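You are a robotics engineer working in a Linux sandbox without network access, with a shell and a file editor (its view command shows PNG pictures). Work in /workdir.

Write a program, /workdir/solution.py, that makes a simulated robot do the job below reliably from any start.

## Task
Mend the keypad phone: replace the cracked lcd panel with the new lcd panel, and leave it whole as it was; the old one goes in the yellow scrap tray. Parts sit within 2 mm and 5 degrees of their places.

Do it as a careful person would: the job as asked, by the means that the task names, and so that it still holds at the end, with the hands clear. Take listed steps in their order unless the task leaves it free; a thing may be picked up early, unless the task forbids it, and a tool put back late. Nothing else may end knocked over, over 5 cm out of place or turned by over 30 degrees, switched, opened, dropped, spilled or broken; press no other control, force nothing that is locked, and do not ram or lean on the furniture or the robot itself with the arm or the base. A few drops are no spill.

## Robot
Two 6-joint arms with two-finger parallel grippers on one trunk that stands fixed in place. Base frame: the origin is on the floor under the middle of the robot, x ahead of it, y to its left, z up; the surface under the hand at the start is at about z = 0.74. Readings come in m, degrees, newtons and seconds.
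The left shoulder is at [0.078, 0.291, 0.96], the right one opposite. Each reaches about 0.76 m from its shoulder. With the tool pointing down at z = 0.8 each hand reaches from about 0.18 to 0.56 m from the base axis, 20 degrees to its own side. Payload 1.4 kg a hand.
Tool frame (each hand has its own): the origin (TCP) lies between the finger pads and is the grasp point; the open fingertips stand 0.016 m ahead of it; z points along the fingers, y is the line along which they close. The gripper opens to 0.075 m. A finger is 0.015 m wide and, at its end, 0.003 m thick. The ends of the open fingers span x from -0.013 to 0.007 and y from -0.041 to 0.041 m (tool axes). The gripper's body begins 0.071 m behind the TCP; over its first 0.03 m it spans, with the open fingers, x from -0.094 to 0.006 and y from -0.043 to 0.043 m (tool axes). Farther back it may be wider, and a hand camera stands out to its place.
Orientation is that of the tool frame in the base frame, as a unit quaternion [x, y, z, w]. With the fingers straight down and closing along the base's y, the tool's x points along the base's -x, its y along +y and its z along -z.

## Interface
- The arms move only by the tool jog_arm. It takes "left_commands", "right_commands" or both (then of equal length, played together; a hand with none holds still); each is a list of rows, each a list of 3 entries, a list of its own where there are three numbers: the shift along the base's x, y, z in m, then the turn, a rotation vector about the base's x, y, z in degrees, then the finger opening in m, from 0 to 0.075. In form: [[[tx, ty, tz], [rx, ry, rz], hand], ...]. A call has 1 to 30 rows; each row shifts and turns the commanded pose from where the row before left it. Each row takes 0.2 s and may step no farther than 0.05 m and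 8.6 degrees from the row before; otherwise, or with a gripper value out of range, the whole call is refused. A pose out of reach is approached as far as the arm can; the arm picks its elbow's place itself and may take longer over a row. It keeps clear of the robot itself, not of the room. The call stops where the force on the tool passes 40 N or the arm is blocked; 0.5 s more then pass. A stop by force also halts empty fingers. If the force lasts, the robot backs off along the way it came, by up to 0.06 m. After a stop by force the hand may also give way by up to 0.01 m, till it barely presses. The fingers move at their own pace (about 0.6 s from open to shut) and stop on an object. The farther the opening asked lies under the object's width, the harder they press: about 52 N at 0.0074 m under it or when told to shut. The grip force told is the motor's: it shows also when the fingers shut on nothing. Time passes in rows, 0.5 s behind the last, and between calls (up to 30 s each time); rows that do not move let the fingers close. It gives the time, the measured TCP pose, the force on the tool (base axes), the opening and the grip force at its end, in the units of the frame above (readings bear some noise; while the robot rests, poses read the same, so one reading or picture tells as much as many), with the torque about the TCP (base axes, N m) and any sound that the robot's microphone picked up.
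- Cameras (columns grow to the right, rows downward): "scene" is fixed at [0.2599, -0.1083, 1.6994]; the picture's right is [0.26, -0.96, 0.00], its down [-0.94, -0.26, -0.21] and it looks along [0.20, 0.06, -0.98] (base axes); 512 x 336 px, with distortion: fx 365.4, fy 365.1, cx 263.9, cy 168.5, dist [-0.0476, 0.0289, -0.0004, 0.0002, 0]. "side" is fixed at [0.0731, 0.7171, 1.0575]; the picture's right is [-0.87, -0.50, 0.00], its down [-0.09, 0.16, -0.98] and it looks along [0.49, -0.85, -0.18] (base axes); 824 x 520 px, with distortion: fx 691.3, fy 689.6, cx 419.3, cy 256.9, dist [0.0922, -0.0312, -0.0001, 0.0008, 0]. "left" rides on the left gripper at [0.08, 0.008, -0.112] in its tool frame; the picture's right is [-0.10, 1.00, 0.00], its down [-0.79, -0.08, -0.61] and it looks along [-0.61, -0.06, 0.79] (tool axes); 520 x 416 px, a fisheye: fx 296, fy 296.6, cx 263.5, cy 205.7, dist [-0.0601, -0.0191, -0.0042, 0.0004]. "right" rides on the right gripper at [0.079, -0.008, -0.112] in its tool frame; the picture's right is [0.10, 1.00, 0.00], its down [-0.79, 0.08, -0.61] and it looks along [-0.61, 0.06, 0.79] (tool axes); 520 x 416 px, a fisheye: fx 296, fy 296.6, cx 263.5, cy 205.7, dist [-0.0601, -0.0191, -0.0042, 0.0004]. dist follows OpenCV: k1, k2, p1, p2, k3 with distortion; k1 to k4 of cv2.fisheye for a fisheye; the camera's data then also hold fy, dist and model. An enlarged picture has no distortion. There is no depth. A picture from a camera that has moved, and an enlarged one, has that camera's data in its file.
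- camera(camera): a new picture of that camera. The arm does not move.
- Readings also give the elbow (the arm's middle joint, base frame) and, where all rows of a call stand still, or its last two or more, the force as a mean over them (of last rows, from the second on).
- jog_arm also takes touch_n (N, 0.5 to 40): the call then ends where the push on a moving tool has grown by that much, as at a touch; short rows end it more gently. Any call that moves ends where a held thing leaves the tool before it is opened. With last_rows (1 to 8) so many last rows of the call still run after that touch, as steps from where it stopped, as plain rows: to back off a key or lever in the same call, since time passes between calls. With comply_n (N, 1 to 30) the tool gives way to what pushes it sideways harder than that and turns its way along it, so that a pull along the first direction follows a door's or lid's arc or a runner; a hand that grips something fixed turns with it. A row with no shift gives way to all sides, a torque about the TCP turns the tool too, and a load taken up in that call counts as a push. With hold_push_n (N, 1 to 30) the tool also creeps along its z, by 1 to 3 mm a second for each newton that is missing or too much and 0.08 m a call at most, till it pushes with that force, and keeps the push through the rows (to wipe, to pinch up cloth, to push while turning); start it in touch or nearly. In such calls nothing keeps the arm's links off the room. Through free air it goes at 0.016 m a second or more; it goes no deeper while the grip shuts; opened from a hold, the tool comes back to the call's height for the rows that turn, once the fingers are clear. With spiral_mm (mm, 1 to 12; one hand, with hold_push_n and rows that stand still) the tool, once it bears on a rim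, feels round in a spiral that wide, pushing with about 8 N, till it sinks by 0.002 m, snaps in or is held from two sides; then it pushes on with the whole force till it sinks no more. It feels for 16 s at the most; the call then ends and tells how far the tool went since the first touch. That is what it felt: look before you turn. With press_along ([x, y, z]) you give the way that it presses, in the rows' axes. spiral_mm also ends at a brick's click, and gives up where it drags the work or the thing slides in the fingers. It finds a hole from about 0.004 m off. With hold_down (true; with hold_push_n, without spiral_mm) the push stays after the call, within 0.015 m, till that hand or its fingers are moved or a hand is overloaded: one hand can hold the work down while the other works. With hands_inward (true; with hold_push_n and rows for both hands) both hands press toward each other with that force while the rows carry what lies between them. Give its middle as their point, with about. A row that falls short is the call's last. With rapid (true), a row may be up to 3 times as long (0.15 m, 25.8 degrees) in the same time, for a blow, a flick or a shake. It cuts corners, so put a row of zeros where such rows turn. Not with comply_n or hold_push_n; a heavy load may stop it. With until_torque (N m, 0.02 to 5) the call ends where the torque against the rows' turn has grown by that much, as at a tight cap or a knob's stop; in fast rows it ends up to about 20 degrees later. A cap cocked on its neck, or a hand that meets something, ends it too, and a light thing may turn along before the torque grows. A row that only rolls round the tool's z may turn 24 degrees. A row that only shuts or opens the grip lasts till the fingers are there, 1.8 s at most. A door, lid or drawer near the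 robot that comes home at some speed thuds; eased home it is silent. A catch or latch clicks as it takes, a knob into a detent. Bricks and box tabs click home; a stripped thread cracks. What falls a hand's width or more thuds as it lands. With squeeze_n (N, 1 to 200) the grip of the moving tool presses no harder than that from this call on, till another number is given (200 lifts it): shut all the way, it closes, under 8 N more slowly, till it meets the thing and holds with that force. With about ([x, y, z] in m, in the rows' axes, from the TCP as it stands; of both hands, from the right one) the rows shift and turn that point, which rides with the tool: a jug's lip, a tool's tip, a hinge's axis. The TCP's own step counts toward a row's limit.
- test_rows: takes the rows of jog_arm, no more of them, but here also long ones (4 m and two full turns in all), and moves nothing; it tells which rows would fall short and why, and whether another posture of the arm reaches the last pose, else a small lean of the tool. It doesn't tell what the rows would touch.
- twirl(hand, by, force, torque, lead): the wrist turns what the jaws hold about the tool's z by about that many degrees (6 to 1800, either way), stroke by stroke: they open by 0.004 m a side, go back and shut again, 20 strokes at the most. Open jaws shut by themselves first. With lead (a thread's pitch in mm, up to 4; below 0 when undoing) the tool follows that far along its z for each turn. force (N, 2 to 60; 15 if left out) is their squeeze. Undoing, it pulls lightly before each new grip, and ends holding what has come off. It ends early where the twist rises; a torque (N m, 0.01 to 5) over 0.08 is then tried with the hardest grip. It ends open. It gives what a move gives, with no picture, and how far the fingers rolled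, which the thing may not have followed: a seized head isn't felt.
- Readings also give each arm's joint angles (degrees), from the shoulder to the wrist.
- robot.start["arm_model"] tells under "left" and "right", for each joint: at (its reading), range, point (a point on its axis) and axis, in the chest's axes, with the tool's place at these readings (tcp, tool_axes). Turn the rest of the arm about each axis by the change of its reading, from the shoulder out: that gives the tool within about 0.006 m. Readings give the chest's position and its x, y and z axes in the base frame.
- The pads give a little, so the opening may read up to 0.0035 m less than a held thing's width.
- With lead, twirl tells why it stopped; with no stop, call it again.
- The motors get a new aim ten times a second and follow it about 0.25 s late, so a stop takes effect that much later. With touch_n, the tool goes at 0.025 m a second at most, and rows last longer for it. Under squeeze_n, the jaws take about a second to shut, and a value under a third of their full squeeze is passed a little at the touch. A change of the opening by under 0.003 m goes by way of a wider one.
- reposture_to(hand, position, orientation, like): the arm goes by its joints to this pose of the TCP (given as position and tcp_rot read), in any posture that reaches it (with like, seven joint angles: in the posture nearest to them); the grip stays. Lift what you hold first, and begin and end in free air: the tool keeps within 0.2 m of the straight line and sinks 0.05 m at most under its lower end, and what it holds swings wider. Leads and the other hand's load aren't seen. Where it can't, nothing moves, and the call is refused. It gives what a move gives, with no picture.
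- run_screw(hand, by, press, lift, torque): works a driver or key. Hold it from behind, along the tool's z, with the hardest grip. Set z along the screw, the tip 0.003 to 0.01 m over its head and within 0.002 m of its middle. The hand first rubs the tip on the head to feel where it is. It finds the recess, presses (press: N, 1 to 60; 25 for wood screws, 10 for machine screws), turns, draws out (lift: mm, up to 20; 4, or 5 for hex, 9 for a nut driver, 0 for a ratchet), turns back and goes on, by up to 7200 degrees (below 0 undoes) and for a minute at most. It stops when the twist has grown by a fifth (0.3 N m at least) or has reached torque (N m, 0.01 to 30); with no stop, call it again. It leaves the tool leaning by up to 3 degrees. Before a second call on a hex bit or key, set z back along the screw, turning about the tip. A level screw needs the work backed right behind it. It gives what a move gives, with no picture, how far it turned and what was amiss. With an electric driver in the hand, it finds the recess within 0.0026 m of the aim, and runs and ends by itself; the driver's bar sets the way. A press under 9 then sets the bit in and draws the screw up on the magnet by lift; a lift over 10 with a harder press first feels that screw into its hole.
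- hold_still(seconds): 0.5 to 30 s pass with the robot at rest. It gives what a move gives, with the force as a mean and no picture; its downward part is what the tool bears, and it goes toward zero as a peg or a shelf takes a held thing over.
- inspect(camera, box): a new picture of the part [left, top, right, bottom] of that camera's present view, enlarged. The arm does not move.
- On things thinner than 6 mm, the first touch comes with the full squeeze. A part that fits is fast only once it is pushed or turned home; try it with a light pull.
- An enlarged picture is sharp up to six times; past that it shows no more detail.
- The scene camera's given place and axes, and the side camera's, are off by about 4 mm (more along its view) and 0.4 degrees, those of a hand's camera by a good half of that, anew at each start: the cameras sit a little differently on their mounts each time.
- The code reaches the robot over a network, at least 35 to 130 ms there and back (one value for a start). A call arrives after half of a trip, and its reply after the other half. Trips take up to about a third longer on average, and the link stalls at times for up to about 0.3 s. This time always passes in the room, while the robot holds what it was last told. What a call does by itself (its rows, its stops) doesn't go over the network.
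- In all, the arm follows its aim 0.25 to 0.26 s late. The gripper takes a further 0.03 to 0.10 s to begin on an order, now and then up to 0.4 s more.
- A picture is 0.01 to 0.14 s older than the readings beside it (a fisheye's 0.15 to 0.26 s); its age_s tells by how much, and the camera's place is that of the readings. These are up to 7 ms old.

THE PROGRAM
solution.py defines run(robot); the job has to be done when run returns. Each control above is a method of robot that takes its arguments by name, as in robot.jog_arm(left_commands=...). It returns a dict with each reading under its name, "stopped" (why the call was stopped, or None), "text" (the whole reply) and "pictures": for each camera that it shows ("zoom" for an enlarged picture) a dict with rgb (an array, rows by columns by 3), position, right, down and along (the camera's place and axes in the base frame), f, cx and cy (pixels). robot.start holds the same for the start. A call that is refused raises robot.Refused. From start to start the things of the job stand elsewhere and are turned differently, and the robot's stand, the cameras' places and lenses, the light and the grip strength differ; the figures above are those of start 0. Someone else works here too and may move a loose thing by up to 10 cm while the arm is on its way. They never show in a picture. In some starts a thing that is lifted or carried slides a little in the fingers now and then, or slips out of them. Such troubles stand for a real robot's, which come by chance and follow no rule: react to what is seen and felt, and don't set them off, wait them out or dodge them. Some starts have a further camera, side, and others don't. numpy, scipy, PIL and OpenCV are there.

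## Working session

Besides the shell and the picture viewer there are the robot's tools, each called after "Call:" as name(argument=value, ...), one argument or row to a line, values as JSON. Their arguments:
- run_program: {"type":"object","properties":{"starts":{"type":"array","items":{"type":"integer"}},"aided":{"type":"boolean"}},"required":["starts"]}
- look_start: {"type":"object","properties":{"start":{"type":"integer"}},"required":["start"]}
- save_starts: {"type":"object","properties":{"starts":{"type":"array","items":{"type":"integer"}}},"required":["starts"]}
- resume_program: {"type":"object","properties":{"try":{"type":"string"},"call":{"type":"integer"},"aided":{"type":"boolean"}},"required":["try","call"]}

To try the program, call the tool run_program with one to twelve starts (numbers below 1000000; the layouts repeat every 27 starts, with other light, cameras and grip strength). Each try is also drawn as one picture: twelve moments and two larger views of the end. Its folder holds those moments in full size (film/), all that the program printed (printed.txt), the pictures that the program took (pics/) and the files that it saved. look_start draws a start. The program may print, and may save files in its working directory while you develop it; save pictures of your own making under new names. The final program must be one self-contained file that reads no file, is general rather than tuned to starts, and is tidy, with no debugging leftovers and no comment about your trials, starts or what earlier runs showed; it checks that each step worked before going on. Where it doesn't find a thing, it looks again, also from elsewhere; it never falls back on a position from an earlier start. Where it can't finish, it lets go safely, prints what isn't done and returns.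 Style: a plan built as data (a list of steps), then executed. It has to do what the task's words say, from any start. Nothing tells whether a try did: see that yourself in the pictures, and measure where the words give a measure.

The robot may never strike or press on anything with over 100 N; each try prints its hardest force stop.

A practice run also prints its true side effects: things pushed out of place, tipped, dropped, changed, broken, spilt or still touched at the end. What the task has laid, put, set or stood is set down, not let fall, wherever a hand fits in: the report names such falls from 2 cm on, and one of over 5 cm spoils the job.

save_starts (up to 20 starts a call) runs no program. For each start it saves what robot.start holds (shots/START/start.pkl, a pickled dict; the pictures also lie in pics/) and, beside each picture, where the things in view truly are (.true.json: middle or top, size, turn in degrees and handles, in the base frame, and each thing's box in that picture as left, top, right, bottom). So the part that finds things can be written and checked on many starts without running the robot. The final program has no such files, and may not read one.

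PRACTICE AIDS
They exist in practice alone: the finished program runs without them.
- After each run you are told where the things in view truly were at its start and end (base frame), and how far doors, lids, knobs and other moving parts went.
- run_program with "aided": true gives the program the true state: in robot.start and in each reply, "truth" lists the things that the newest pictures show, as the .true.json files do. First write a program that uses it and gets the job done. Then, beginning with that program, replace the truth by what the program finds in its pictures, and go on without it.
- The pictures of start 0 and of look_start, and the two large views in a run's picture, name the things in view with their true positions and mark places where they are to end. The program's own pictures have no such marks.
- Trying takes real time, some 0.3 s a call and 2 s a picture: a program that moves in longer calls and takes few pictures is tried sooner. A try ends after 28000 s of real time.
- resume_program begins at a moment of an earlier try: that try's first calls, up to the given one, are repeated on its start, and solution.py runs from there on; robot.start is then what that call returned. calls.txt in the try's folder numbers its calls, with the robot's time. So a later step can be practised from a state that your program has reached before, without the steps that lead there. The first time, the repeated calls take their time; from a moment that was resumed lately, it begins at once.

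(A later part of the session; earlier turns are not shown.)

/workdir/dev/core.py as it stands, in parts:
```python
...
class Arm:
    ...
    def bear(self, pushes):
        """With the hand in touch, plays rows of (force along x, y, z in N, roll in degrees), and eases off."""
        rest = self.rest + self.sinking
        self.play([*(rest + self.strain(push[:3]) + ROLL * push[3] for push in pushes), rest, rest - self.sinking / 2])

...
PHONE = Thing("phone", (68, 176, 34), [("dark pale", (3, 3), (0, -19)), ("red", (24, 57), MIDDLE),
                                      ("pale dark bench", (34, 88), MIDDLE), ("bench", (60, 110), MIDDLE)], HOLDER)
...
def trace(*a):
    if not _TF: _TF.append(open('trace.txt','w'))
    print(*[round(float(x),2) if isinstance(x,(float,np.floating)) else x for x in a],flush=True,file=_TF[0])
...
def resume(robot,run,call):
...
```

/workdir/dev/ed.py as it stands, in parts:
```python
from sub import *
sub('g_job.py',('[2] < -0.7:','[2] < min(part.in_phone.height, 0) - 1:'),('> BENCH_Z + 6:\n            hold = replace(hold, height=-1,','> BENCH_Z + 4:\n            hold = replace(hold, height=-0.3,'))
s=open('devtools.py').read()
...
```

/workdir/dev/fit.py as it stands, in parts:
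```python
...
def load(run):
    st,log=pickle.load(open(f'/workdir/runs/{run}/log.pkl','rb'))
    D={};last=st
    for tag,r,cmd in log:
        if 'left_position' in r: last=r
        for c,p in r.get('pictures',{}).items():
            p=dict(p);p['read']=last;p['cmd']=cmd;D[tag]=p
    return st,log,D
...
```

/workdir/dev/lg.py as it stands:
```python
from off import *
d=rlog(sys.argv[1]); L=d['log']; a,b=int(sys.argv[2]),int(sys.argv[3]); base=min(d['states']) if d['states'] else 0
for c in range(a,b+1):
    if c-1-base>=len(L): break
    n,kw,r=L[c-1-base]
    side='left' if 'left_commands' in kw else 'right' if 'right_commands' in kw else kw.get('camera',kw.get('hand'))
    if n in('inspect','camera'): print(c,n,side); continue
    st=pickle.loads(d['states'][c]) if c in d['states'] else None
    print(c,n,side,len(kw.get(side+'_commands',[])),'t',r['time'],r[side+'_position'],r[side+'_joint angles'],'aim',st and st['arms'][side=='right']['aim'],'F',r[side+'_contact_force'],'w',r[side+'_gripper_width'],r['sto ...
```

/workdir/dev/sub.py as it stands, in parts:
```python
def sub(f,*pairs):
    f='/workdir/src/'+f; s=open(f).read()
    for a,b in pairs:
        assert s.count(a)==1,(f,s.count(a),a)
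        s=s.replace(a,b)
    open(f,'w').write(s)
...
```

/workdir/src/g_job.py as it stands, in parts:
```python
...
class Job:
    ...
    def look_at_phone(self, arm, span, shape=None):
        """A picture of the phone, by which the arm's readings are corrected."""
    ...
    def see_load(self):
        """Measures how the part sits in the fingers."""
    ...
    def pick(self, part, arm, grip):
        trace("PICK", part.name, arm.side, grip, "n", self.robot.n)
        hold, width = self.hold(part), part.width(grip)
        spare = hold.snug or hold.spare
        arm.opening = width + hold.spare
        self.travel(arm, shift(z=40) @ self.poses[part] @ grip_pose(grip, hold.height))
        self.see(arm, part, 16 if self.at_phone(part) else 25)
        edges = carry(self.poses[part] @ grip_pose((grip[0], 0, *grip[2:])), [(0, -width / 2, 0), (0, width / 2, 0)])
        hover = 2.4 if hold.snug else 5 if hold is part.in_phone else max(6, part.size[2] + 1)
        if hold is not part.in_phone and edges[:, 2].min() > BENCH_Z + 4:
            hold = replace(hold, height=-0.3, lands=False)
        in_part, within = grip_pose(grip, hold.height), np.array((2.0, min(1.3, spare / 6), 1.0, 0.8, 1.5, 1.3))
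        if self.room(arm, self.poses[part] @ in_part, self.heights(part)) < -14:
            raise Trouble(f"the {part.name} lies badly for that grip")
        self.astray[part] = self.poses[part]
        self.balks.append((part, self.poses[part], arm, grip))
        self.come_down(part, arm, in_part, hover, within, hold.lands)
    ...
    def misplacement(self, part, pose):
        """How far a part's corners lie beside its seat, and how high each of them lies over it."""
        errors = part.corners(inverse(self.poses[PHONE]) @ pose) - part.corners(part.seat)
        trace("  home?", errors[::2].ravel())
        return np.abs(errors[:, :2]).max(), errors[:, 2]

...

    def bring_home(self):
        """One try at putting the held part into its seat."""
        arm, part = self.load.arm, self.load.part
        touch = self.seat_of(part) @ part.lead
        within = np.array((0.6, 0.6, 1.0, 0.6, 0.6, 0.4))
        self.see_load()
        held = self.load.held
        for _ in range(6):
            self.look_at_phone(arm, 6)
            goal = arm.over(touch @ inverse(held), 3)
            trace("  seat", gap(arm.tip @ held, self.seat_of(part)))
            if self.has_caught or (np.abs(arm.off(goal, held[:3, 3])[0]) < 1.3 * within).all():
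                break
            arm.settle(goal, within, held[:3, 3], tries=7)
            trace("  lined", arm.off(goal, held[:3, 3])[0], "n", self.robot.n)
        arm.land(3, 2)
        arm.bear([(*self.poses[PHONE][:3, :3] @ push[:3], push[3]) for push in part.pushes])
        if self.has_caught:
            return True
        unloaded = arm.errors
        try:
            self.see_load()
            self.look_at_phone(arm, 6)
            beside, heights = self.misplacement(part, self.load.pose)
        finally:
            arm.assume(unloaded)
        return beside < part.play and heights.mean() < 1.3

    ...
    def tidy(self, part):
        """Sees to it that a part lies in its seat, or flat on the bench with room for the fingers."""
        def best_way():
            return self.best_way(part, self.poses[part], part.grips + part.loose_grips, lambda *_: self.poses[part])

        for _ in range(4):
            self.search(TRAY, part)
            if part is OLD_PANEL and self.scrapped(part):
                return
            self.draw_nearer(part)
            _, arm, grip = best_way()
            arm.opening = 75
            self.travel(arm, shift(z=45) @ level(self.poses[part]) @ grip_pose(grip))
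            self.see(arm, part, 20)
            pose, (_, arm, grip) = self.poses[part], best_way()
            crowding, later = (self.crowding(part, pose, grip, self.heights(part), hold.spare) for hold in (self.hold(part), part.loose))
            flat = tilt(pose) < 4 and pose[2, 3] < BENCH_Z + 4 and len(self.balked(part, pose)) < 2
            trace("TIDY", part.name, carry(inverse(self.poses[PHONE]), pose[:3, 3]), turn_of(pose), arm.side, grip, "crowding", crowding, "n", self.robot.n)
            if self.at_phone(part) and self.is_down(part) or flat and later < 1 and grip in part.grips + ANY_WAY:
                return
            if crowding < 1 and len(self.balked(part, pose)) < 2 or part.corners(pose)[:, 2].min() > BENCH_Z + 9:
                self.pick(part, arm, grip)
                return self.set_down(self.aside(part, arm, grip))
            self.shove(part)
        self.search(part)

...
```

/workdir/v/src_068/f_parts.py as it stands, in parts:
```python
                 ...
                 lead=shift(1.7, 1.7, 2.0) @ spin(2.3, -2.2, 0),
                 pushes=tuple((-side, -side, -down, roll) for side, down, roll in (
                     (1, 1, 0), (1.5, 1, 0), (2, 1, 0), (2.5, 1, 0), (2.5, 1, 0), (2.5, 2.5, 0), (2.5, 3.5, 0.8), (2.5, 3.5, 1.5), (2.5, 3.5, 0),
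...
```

```bash
cd /workdir/dev && python3 lg.py 068_start67 142 152 | cut -c1-260; grep -a "^14[5-8] " ../runs/068_start67/trace2.txt | cut -c1-220
```

```text
142 inspect scene
143 jog_arm left 23 t 216.2 [0.4963, -0.0295, 0.789] [40.1, 68.6, 0.0, 41.2, 56.6, 111.3, 49.9] aim [ 39.62  67.31  41.83  55.68 111.66  49.80] F [-2.4, 2.3, -0.7] w 0.0599  []
144 inspect left
145 jog_arm left 5 t 218.2 [0.4992, -0.0253, 0.7719] [39.5, 67.8, 0.0, 46.7, 50.8, 111.1, 50.1] aim [ 39.44  67.01  46.15  50.81 110.95  50.06] F [2.4, -1.7, -0.5] w 0.0599  []
146 jog_arm left 2 t 219.2 [0.502, -0.0269, 0.7668] [39.4, 68.5, 0.0, 46.5, 49.8, 110.9, 50.2] aim [ 39.39  67.99  46.54  49.47 110.85  50.10] F [-2.3, 3.0, -0.5] w 0.0599  []
147 inspect left
148 jog_arm left 2 t 220.8 [0.5007, -0.0278, 0.7614] [39.5, 69.2, 0.0, 46.5, 49.4, 110.9, 50.3] aim [ 39.54  69.16  46.49  49.42 110.88  50.30] F [-1.8, 1.1, 2.8] w 0.0601 stopped in row 2 (left hand): the force on the tool passed its limit at 40 N (the readin
149 reposture_to left 0 t 221.6 [0.5012, -0.0274, 0.7619] [39.5, 69.1, 0.0, 46.5, 49.4, 110.9, 50.3] aim [ 39.54  67.76  46.37  49.21 110.78  50.17] F [0.7, -0.4, -1.1] w 0.0602  []
150 reposture_to right 0 t 222.4 [0.1935, -0.4556, 0.961] [-48.4, -3.2, 0.0, 112.4, 72.6, 92.5, 4.9] aim [-48.47  -3.83 112.02  72.51  92.32   4.80] F [0.2, 0.0, -1.0] w 0.0549  []
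151 jog_arm left 1 t 223.4 [0.5015, -0.0273, 0.7622] [39.4, 69.1, 0.0, 46.5, 49.4, 110.9, 50.3] aim [ 39.54  67.76  46.37  49.21 110.78  50.17] F [-0.4, -0.7, -1.0] w 0.0678  []
152 jog_arm left 9 t 225.8 [0.5018, -0.0267, 0.8018] [39.4, 66.5, 0.0, 42.5, 55.9, 110.9, 50.2] aim [ 39.45  66.15  42.06  56.00 110.79  50.17] F [-1.7, 0.9, -1.3] w 0.0678  []
145    go [-0.10 -0.48 -0.49  0.17 -0.03  0.15] [-1.00 -1.00  1.00 -1.00 -1.00  1.00] [ 0.03 -0.32 -0.09 -0.19 -0.12 -0.18] [0.35 1.47 1.10 1.18 0.81 0.91]
145    pulse [-0.32 -2.21  5.87  0.56 -0.45 -0.50] [-0.14  0.64  0.00 -1.28 -0.13  0.17]
146      done [-0.12  0.72 -0.22 -1.04 -0.20  0.10] [0.78 3.14 1.09 0.95 1.24 1.14] [ 0.00 -0.44 -0.12 -0.20 -0.10 -0.13]
147    pulse [ 3.82 -1.26  5.30  0.21 -0.32  0.03] [ 0.14  0.72  0.00 -0.66 -0.11  0.08]
```

```bash
cd /workdir && for r in 068_start68 068_start74; do echo "## $r"; sed -n '/snap the cover on/,$p' runs/$r/trace.txt | cut -c1-170 | tail -32; grep -a "=====" runs/$r/trace.txt | awk '{printf $NF" "}'; done
```

```text
## 068_start68
  sync left 0.94 94 [-0.24 -0.06 -0.01 -0.03  0.01 -0.13]
  seat [ 0.30 -0.23  5.87  0.07  0.25 -0.17]
   land 3 3 z 776.35 ahead [-0.14  2.32 -0.22  0.19 -0.01  0.01] lag 1.57 push 0.73 F [-1.6, 0.0, 1.7]
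  [call 351] None snap, pop
  load cover 0.91 83 w 47.4 moved [-0.01 -0.08  0.17 -0.88  0.02 -0.04] held [-0.08  0.85  0.13 -2.78  0.00 -0.34]
  sync left 0.97 97 [0.27 1.10 1.28 0.20 0.03 0.16]
  home? [-0.28  0.49  4.07  0.19  0.49  3.36 -0.28  0.29  3.56  0.19  0.28  2.85]
  load cover 0.91 83 w 47.4 moved [ 0.00 -0.01  0.03 -0.03  0.00 -0.00] held [-0.08  0.86  0.11 -2.75  0.00 -0.34]
  sync left 0.96 90 [ 1.00  0.52 -0.25  0.06 -0.08  0.20]
  seat [-2.17  1.27  6.50 -0.21  1.17 -0.18]
  lined [ 0.50 -0.32  0.77  0.56  0.25  0.12] n 362
  sync left 0.89 87 [-0.91 -0.55  0.27 -0.09  0.01 -0.18]
  seat [-0.26 -0.45  6.55  0.03  0.26 -0.09]
  lined [-1.71  3.15  1.83 -0.57 -0.22 -0.32] n 370
  sync left 0.88 72 [ 0.27  0.27  0.06 -0.03  0.05  0.13]
  seat [ 4.37 -1.82  7.53 -0.39 -0.84 -0.16]
  lined [ 0.07  0.05 -0.56  0.31  0.01 -0.03] n 373
  sync left 0.91 91 [-1.13 -0.01 -1.73  0.26  0.15 -0.12]
  seat [-0.10 -0.41  3.24  0.13  0.16 -0.17]
  lined [-0.06  0.26  0.33  0.20  0.05  0.01] n 378
  sync left 0.9 74 [ 0.90  0.15  1.52 -0.25 -0.07  0.06]
  seat [ 2.13 -0.33  7.39 -0.33 -0.17  0.06]
  [call 380] None snap
  lined [ 0.51 -1.85 -5.57  0.40  0.22 -0.13] n 380
  sync left 0.88 91 [ 0.91  0.43  0.11  0.31 -0.08  0.05]
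  seat [ 0.06  0.24  0.05  0.40  0.01 -0.11]
   land 3 3 z 772.74 ahead [ 0.04  2.60 -0.18  0.21  0.07 -0.01] lag 1.61 push 0.73 F [-3.5, 2.8, 2.8]
  sync left 0.92 140 [-1.36  0.60 -1.60  0.27  0.25  0.01]
  see cover 0.84 91 moved [ 0.09  0.16  0.26  0.09  0.02 -0.20] at [525.01  40.22 774.26] tilt 0.1 seat [ 0.09  0.16  0.26  0.09  0.02 -0.20]
  home? [-0.11  0.25  0.18  0.29  0.25  0.36 -0.11  0.08  0.16  0.29  0.08  0.34]
===== draw the hands clear n 386
===== end n 387
0 15 40 70 92 159 239 276 321 386 387 ## 068_start74
===== snap the cover on n 370
direct 2.0 left (270, 0)
PICK cover left (270, 0) n 370
  see cover 0.92 97 moved [ 0.55  1.57  0.01 -0.03 -0.22  0.40] at [311.62 166.02 738.65] tilt 0.85 seat 
  see cover 0.87 88 moved [-0.19 -0.21 -0.09 -0.15 -0.02 -0.15] at [311.43 165.80 738.56] tilt 0.73 seat 
   land 6.55 6.55 z 738.5 ahead [0.09 1.94 0.01 0.02 0.06 0.01] lag 1.29 push 0.94 F [-4.2, 1.9, 7.7]
  see cover 0.86 91 moved [-0.52  0.25 -0.37 -0.26  0.16 -0.04] at [310.91 166.05 738.19] tilt 0.74 seat 
  landed [0.29 0.80 0.31 0.49 1.15 0.25] turned [-0.26  0.16 -0.04] n 379
  grip 47.7 n 381 [-2.77  0.47 -0.16 -1.00 -0.16 -0.34]
  load cover 0.9 82 w 47.7 moved [-0.09  0.50  0.67  0.28  0.51 -0.10] held [ 0.09 -0.21 -0.35  0.86 -0.01  0.35]
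FIT cover n 383
  load cover 0.88 80 w 47.7 moved [-0.01 -0.06  0.06  0.03 -0.21  0.07] held [ 0.09 -0.16 -0.41  0.84  0.20  0.28]
  sync left 0.98 82 [ 0.03 -0.37  0.61 -0.07 -0.03 -0.01]
  seat [-0.66 -0.88 20.85 -0.03 -0.18  0.26]
  lined [-0.31  0.75 -1.24 -0.10  0.10 -0.02] n 394
  sync left 0.97 70 [ 0.51 -0.86  0.56 -0.20  0.02 -0.05]
  seat [ 2.22 -1.59  4.81 -0.24 -0.38 -0.07]
  [call 401] None snap
  lined [ 0.98  0.14 -3.88  0.21  0.02  0.07] n 401
  sync left 0.95 87 [-1.13 -0.35 -1.27  0.19  0.05 -0.11]
  seat [-0.02  0.23  0.36  0.07 -0.05 -0.03]
  [call 403] None pop
   land 3 3 z 771.82 ahead [-0.02  2.45  0.58 -0.40  0.03 -0.02] lag 1.91 push 0.73 F [-6.6, 2.8, 3.1]
  [call 404] None snap
  sync left 0.95 146 [-0.16  0.65  0.12  0.09  0.06  0.08]
  see cover 0.93 99 moved [ 0.09 -0.05  0.30 -0.05  0.27 -0.01] at [535.75  40.85 774.30] tilt 0.27 seat [ 0.09 -0.05  0.30 -0.05  0.27 -0.01]
  home? [ 0.08 -0.04  0.47  0.10 -0.04  0.36  0.08 -0.05  0.25  0.10 -0.05  0.14]
===== draw the hands clear n 407
===== end n 408
0 17 48 84 106 165 278 343 370 407 408 
```

```bash
cd /workdir && for d in runs/062_* runs/068_*; do echo "$(basename $d) $(awk '/^FIT/{p=$2; n[p]=0; o[++k]=p} /^=====/{p=""} /^   land 3 3/{if(p)n[p]++} /^  lined/{if(p)l[p]++} END{for(i=1;i<=k;i++) printf "%s:%d(%d) ", o[i], n[o[i]], l[o[i]]}' $d/trace.txt)"; done;  sed -n '/^FIT new panel/,/put the board back/p' runs/068_start74/trace.txt | cut -c1-150 | grep -av "sync\|load"
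```

```text
062_start52 new:1(1) board:1(2) rear:1(2) cover:1(1) 
062_start53 new:1(1) board:1(3) rear:2(4) cover:1(3) 
062_start54 new:1(6) board:1(1) rear:1(6) cover:1(1) 
062_start55 new:2(3) board:1(1) rear:1(2) cover:1(1) 
062_start56 new:2(2) board:1(1) rear:1(2) cover:1(1) 
062_start57 new:1(2) board:1(1) rear:1(2) cover:1(1) 
062_start58 new:2(2) board:1(1) rear:1(2) cover:1(1) 
062_start59 new:1(1) board:1(1) rear:1(1) cover:1(3) 
062_start60 
062_start61 new:1(4) board:1(2) rear:1(2) cover:1(1) 
062_start62 new:2(4) board:1(1) rear:1(1) cover:1(1) 
062_start63 new:1(1) board:1(2) rear:1(4) cover:1(1) 
068_start64 new:2(4) board:1(1) rear:1(2) cover:1(1) 
068_start65 new:3(7) board:1(3) rear:1(1) cover:1(2) 
068_start66 new:1(1) board:2(3) rear:1(1) cover:1(1) 
068_start67 new:1(2) board:1(1) rear:1(3) cover:1(1) 
068_start68 new:2(4) board:1(2) rear:1(3) cover:2(7) 
068_start69 new:1(3) board:1(2) rear:1(2) cover:1(2) 
068_start70 new:1(6) board:1(1) rear:1(2) cover:1(3) 
068_start71 new:2(3) board:1(1) rear:1(1) cover:1(1) 
068_start72 new:1(14) new:1(14) board:1(3) rear:1(2) cover:1(6) 
068_start73 new:1(2) board:1(4) rear:1(4) cover:1(2) 
068_start74 new:2(8) board:2(4) rear:1(1) cover:1(2) 
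068_start75 new:1(2) board:1(3) rear:1(5) cover:1(1) 
FIT new panel n 208
  seat [ 1.52  0.67 19.49  0.11 -0.09 -0.22]
  lined [-0.15  0.30  0.19  0.48  0.12 -0.07] n 216
  seat [ 2.34  0.42  5.22  2.14 -1.93 -0.15]
  lined [0.08 0.28 0.09 0.44 0.24 0.09] n 218
  seat [ 3.09  1.11  5.27  2.37 -2.12  0.02]
   land 3 3 z 767.1 ahead [0.00 2.56 0.22 0.06 0.10 0.01] lag 2.02 push 0.75 F [-2.1, 1.7, 3.7]
  home? [ 1.54 -0.35  1.24  1.83 -0.35  1.30  1.52 -0.57  2.37  1.81 -0.57  2.43]
  seat [ 1.87 -0.49 12.87  0.29 -2.20 -0.36]
  lined [ 0.28  4.29 -2.76 -0.81 -0.44  0.08] n 233
  seat [ 6.32  0.72  1.92  1.66 -3.27  0.08]
  lined [-0.13  0.21 -0.16 -0.51 -0.24  0.07] n 239
  seat [ 3.73  3.40  4.67  1.94 -2.97  0.26]
  lined [ 0.44 -0.41 -0.84 -0.38 -0.28  0.03] n 246
  seat [ 1.51  0.15  4.02  1.85 -2.83 -0.04]
  lined [ 0.79  1.06 -3.24  0.01  0.10 -0.03] n 254
  seat [ 4.27  1.92  2.11  2.26 -2.53  0.02]
  lined [ 1.43 -1.53 -2.91  0.87  0.43  0.05] n 262
  seat [ 1.55  3.06  2.09  2.65 -1.65  0.05]
  lined [ 0.54 -0.56 -1.72  0.17  0.37  0.03] n 270
   land 3 3 z 766.04 ahead [ 0.01  2.73  0.08 -0.10  0.08  0.00] lag 1.98 push 0.75 F [-5.5, 2.9, 4.9]
  home? [-0.25 -0.25  0.95 -0.29 -0.26  0.15 -0.26 -0.21  1.68 -0.29 -0.22  0.88]
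  see new panel 1.0 106 moved [ 0.27 -0.23  0.21  0.14 -0.02  0.02] at [535.94  16.79 765.66] tilt 0.15 seat [ 0.27 -0.23  0.21  0.14 -0.02  0.02]
  home? [ 0.28 -0.23  0.15  0.26 -0.23  0.26  0.28 -0.22  0.16  0.26 -0.22  0.28]
===== put the board back n 278
```

```bash
cd /workdir && python3 - <<'E'
import sys; sys.path.insert(0,'dev')
from sub import sub, between
sub('g_job.py',
('''    def bring_home(self):
        """One try at putting the held part into its seat."""''','''    def bring_home(self, effort):
        """One try at putting the held part into its seat; effort scales the pushes across the holder."""'''),
('''arm.bear([(*self.poses[PHONE][:3, :3] @ push[:3], push[3]) for push in part.pushes])''','''arm.bear([(*self.poses[PHONE][:3, :3] @ (effort * x, y, z), roll) for x, y, z, roll in part.pushes])'''),
('''        for _ in range(4):
            if self.bring_home():''','''        for effort in (1, 1.5, 2, 2):
            if self.bring_home(effort):'''),
("hold is part.in_phone else max(6, part.size[2] + 1)","hold is part.in_phone else max(8, part.size[2] + 1)"))
E
cd dev; python3 lg.py 068_start72 190 196 | cut -c1-100;  python3 lg.py 068_start72 211 216 | cut -c1-100; cat > e22.py <<'E'
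def main(robot):
    job=resume(robot,'068_start72',213)
    arm,part=job.load.arm,job.load.part
    for ex,ey in ((1.6,1),):
        arm.bear([(*job.poses[PHONE][:3, :3] @ (ex * x, ey*y, z), roll) for x, y, z, roll in part.pushes])
        job.see_load(); job.look_at_phone(arm,6); job.misplacement(part,job.load.pose)
E
cd ..; ./mk.sh dev/ehead.py dev/e22.py
```

```text
190 jog_arm left 2 t 266.6 [0.5306, 0.0166, 0.7857] [27.0, 70.9, 0.0, 37.6, 69.1, 90.4, 113.0] aim [
191 inspect left
192 jog_arm left 6 t 268.7 [0.5292, 0.0171, 0.7822] [27.0, 71.2, 0.0, 37.9, 69.0, 90.4, 113.1] aim [
193 jog_arm left 19 t 273.1 [0.5286, 0.0156, 0.7817] [26.9, 71.4, 0.0, 37.5, 69.1, 89.8, 112.8] aim 
194 inspect left
195 inspect left
196 jog_arm left 7 t 275.5 [0.5282, 0.0158, 0.7927] [26.9, 70.6, 0.0, 36.6, 70.8, 89.7, 112.8] aim [
211 jog_arm left 2 t 288.2 [0.5309, 0.0157, 0.7856] [27.3, 74.1, 0.0, 30.9, 73.7, 91.3, 113.6] aim [
212 inspect left
213 jog_arm left 6 t 290.3 [0.5297, 0.016, 0.7825] [27.4, 74.0, 0.0, 31.9, 73.0, 91.3, 113.6] aim [ 
214 jog_arm left 19 t 294.6 [0.5299, 0.0153, 0.7821] [27.3, 74.2, 0.0, 31.6, 73.1, 90.8, 113.5] aim 
215 inspect left
216 inspect left
```

Call:
resume_program(
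  try="068_start72",
  call=213,
)

```text
start 72: the program ran to its end; ended at 295 s after 3 calls; force stops 0; side effects: kp front is still touched; kp panel is still touched; picture: runs/069_start72/film.png
truly, at the start (base frame, m): new lcd panel middle [0.609, -0.138, 0.742], turned -80.0 degrees; front housing middle [0.53, 0.042, 0.768], turned -90.0 degrees; rear housing middle [0.53, 0.042, 0.772], turned -90.0 degrees; red back cover middle [0.53, 0.042, 0.777], turned -90.0 degrees; scrap tray top [0.369, 0.008, 0.744], turned 17.0 degrees; yellow scrap tray middle [0.369, 0.008, 0.752], turned 17.0 degrees; purple cell middle [0.455, -0.283, 0.772], turned 98.0 degrees; purple cell middle [0.505, -0.283, 0.772], turned -90.0 degrees; purple cell middle [0.455, -0.333, 0.772], turned 145.0 degrees; purple cell middle [0.505, -0.333, 0.772], turned -43.0 degrees; purple cell middle [0.455, -0.383, 0.772], turned -168.0 degrees; purple cell middle [0.505, -0.383, 0.772], turned 4.0 degrees; purple cell middle [0.455, -0.433, 0.772], turned -121.0 degrees; purple cell middle [0.505, -0.433, 0.772], turned 51.0 degrees; blue control board middle [0.59, -0.358, 0.755], turned -92.0 degrees
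truly, at the end (base frame, m): new lcd panel middle [0.53, 0.018, 0.767], turned -90.0 degrees; green main board middle [0.285, -0.071, 0.741], turned 134.0 degrees; tiny loudspeaker middle [0.258, -0.044, 0.743], turned 134.0 degrees; white flat battery middle [0.376, 0.155, 0.749], turned -90.0 degrees; front housing middle [0.53, 0.042, 0.768], turned -90.0 degrees; rear housing middle [0.377, 0.136, 0.745], turned -90.0 degrees; red back cover middle [0.305, 0.162, 0.743], turned -90.0 degrees; cracked lcd panel middle [0.362, 0.009, 0.746], turned 136.0 degrees; scrap tray top [0.369, 0.008, 0.744], turned 18.0 degrees; yellow scrap tray middle [0.369, 0.008, 0.752], turned 18.0 degrees; leaflet middle [0.826, 0.007, 0.873], turned -93.0 degrees; purple cell middle [0.505, -0.283, 0.772], turned -90.0 degrees; purple cell middle [0.455, -0.283, 0.772], turned 98.0 degrees; purple cell middle [0.455, -0.433, 0.772], turned -121.0 degrees; purple cell middle [0.455, -0.383, 0.772], turned -168.0 degrees; purple cell middle [0.455, -0.333, 0.772], turned 145.0 degrees
```

```bash
cd /workdir && cut -c1-200 runs/069_start72/trace.txt; cd dev; python3 lg.py 068_start72 211 214 | cut -c1-260;  python3 lg.py 069_start72 214 214 | cut -c1-260
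```

```text
  load new panel 0.92 83 w 33.9 moved [-0.01  0.06  0.09 -1.55  0.24 -0.07] held [ 0.05  0.42 -0.18 -1.86  0.40  0.20]
  sync left 0.96 110 [-0.37 -0.88  0.51 -0.26  0.12 -0.07]
  home? [-0.30 -0.15  0.09 -0.16 -0.15 -0.01 -0.31 -0.26  0.71 -0.17 -0.26  0.61]
211 jog_arm left 2 t 288.2 [0.5309, 0.0157, 0.7856] [27.3, 74.1, 0.0, 30.9, 73.7, 91.3, 113.6] aim [ 27.34  73.60  31.15  73.31  91.25 113.53] F [-1.3, 0.2, 0.5] w 0.0344  []
212 inspect left
213 jog_arm left 6 t 290.3 [0.5297, 0.016, 0.7825] [27.4, 74.0, 0.0, 31.9, 73.0, 91.3, 113.6] aim [ 27.32  76.78  31.31  73.19  91.25 113.55] F [1.6, 0.4, 3.8] w 0.0344  []
214 jog_arm left 19 t 294.6 [0.5299, 0.0153, 0.7821] [27.3, 74.2, 0.0, 31.6, 73.1, 90.8, 113.5] aim [ 27.36  74.43  32.32  72.53  91.26 113.56] F [-2.8, 1.4, 2.6] w 0.0344  []
214 jog_arm left 19 t 294.8 [0.5285, 0.0154, 0.7807] [27.3, 74.4, 0.0, 31.6, 73.4, 90.6, 113.5] aim [ 27.36  74.43  32.32  72.53  91.26 113.56] F [-2.9, 1.0, 1.7] w 0.0339  []
```

```bash
cd /workdir && python3 - <<'E'
import sys; sys.path.insert(0,'dev')
from sub import sub, between
sub('g_job.py',('for effort in (1, 1.5, 2, 2):','for effort in (1, 1.3, 1.6, 1.6):'))
sub('f_parts.py',('pushes=tuple((-side, -side, -down, roll)','pushes=tuple((-1.5 * side, -side, -down, roll)'))
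E
./mk.sh dev/ehead.py dev/all.py; cp -r src v/src_070
cat > dev/st.sh <<'E'
#!/bin/bash
cd /workdir; dev/sum.sh $1; for d in runs/$1_*; do echo "$(basename $d) $(awk '/^FIT/{p=$2; n[p]=0; o[++k]=p} /^=====/{p=""} /^   land 3 3/{if(p)n[p]++} /^  lined/{if(p)l[p]++} END{for(i=1;i<=k;i++) printf "%s:%d(%d) ", o[i], n[o[i]], l[o[i]]}' $d/trace.txt) $(grep -ao 'None \(snap\|pop\|thud\)[a-z ,]*' $d/trace.txt | tr '\n' ';' | sed 's/None //g')"; done
E
chmod +x dev/st.sh
```

```text
(no output)
```

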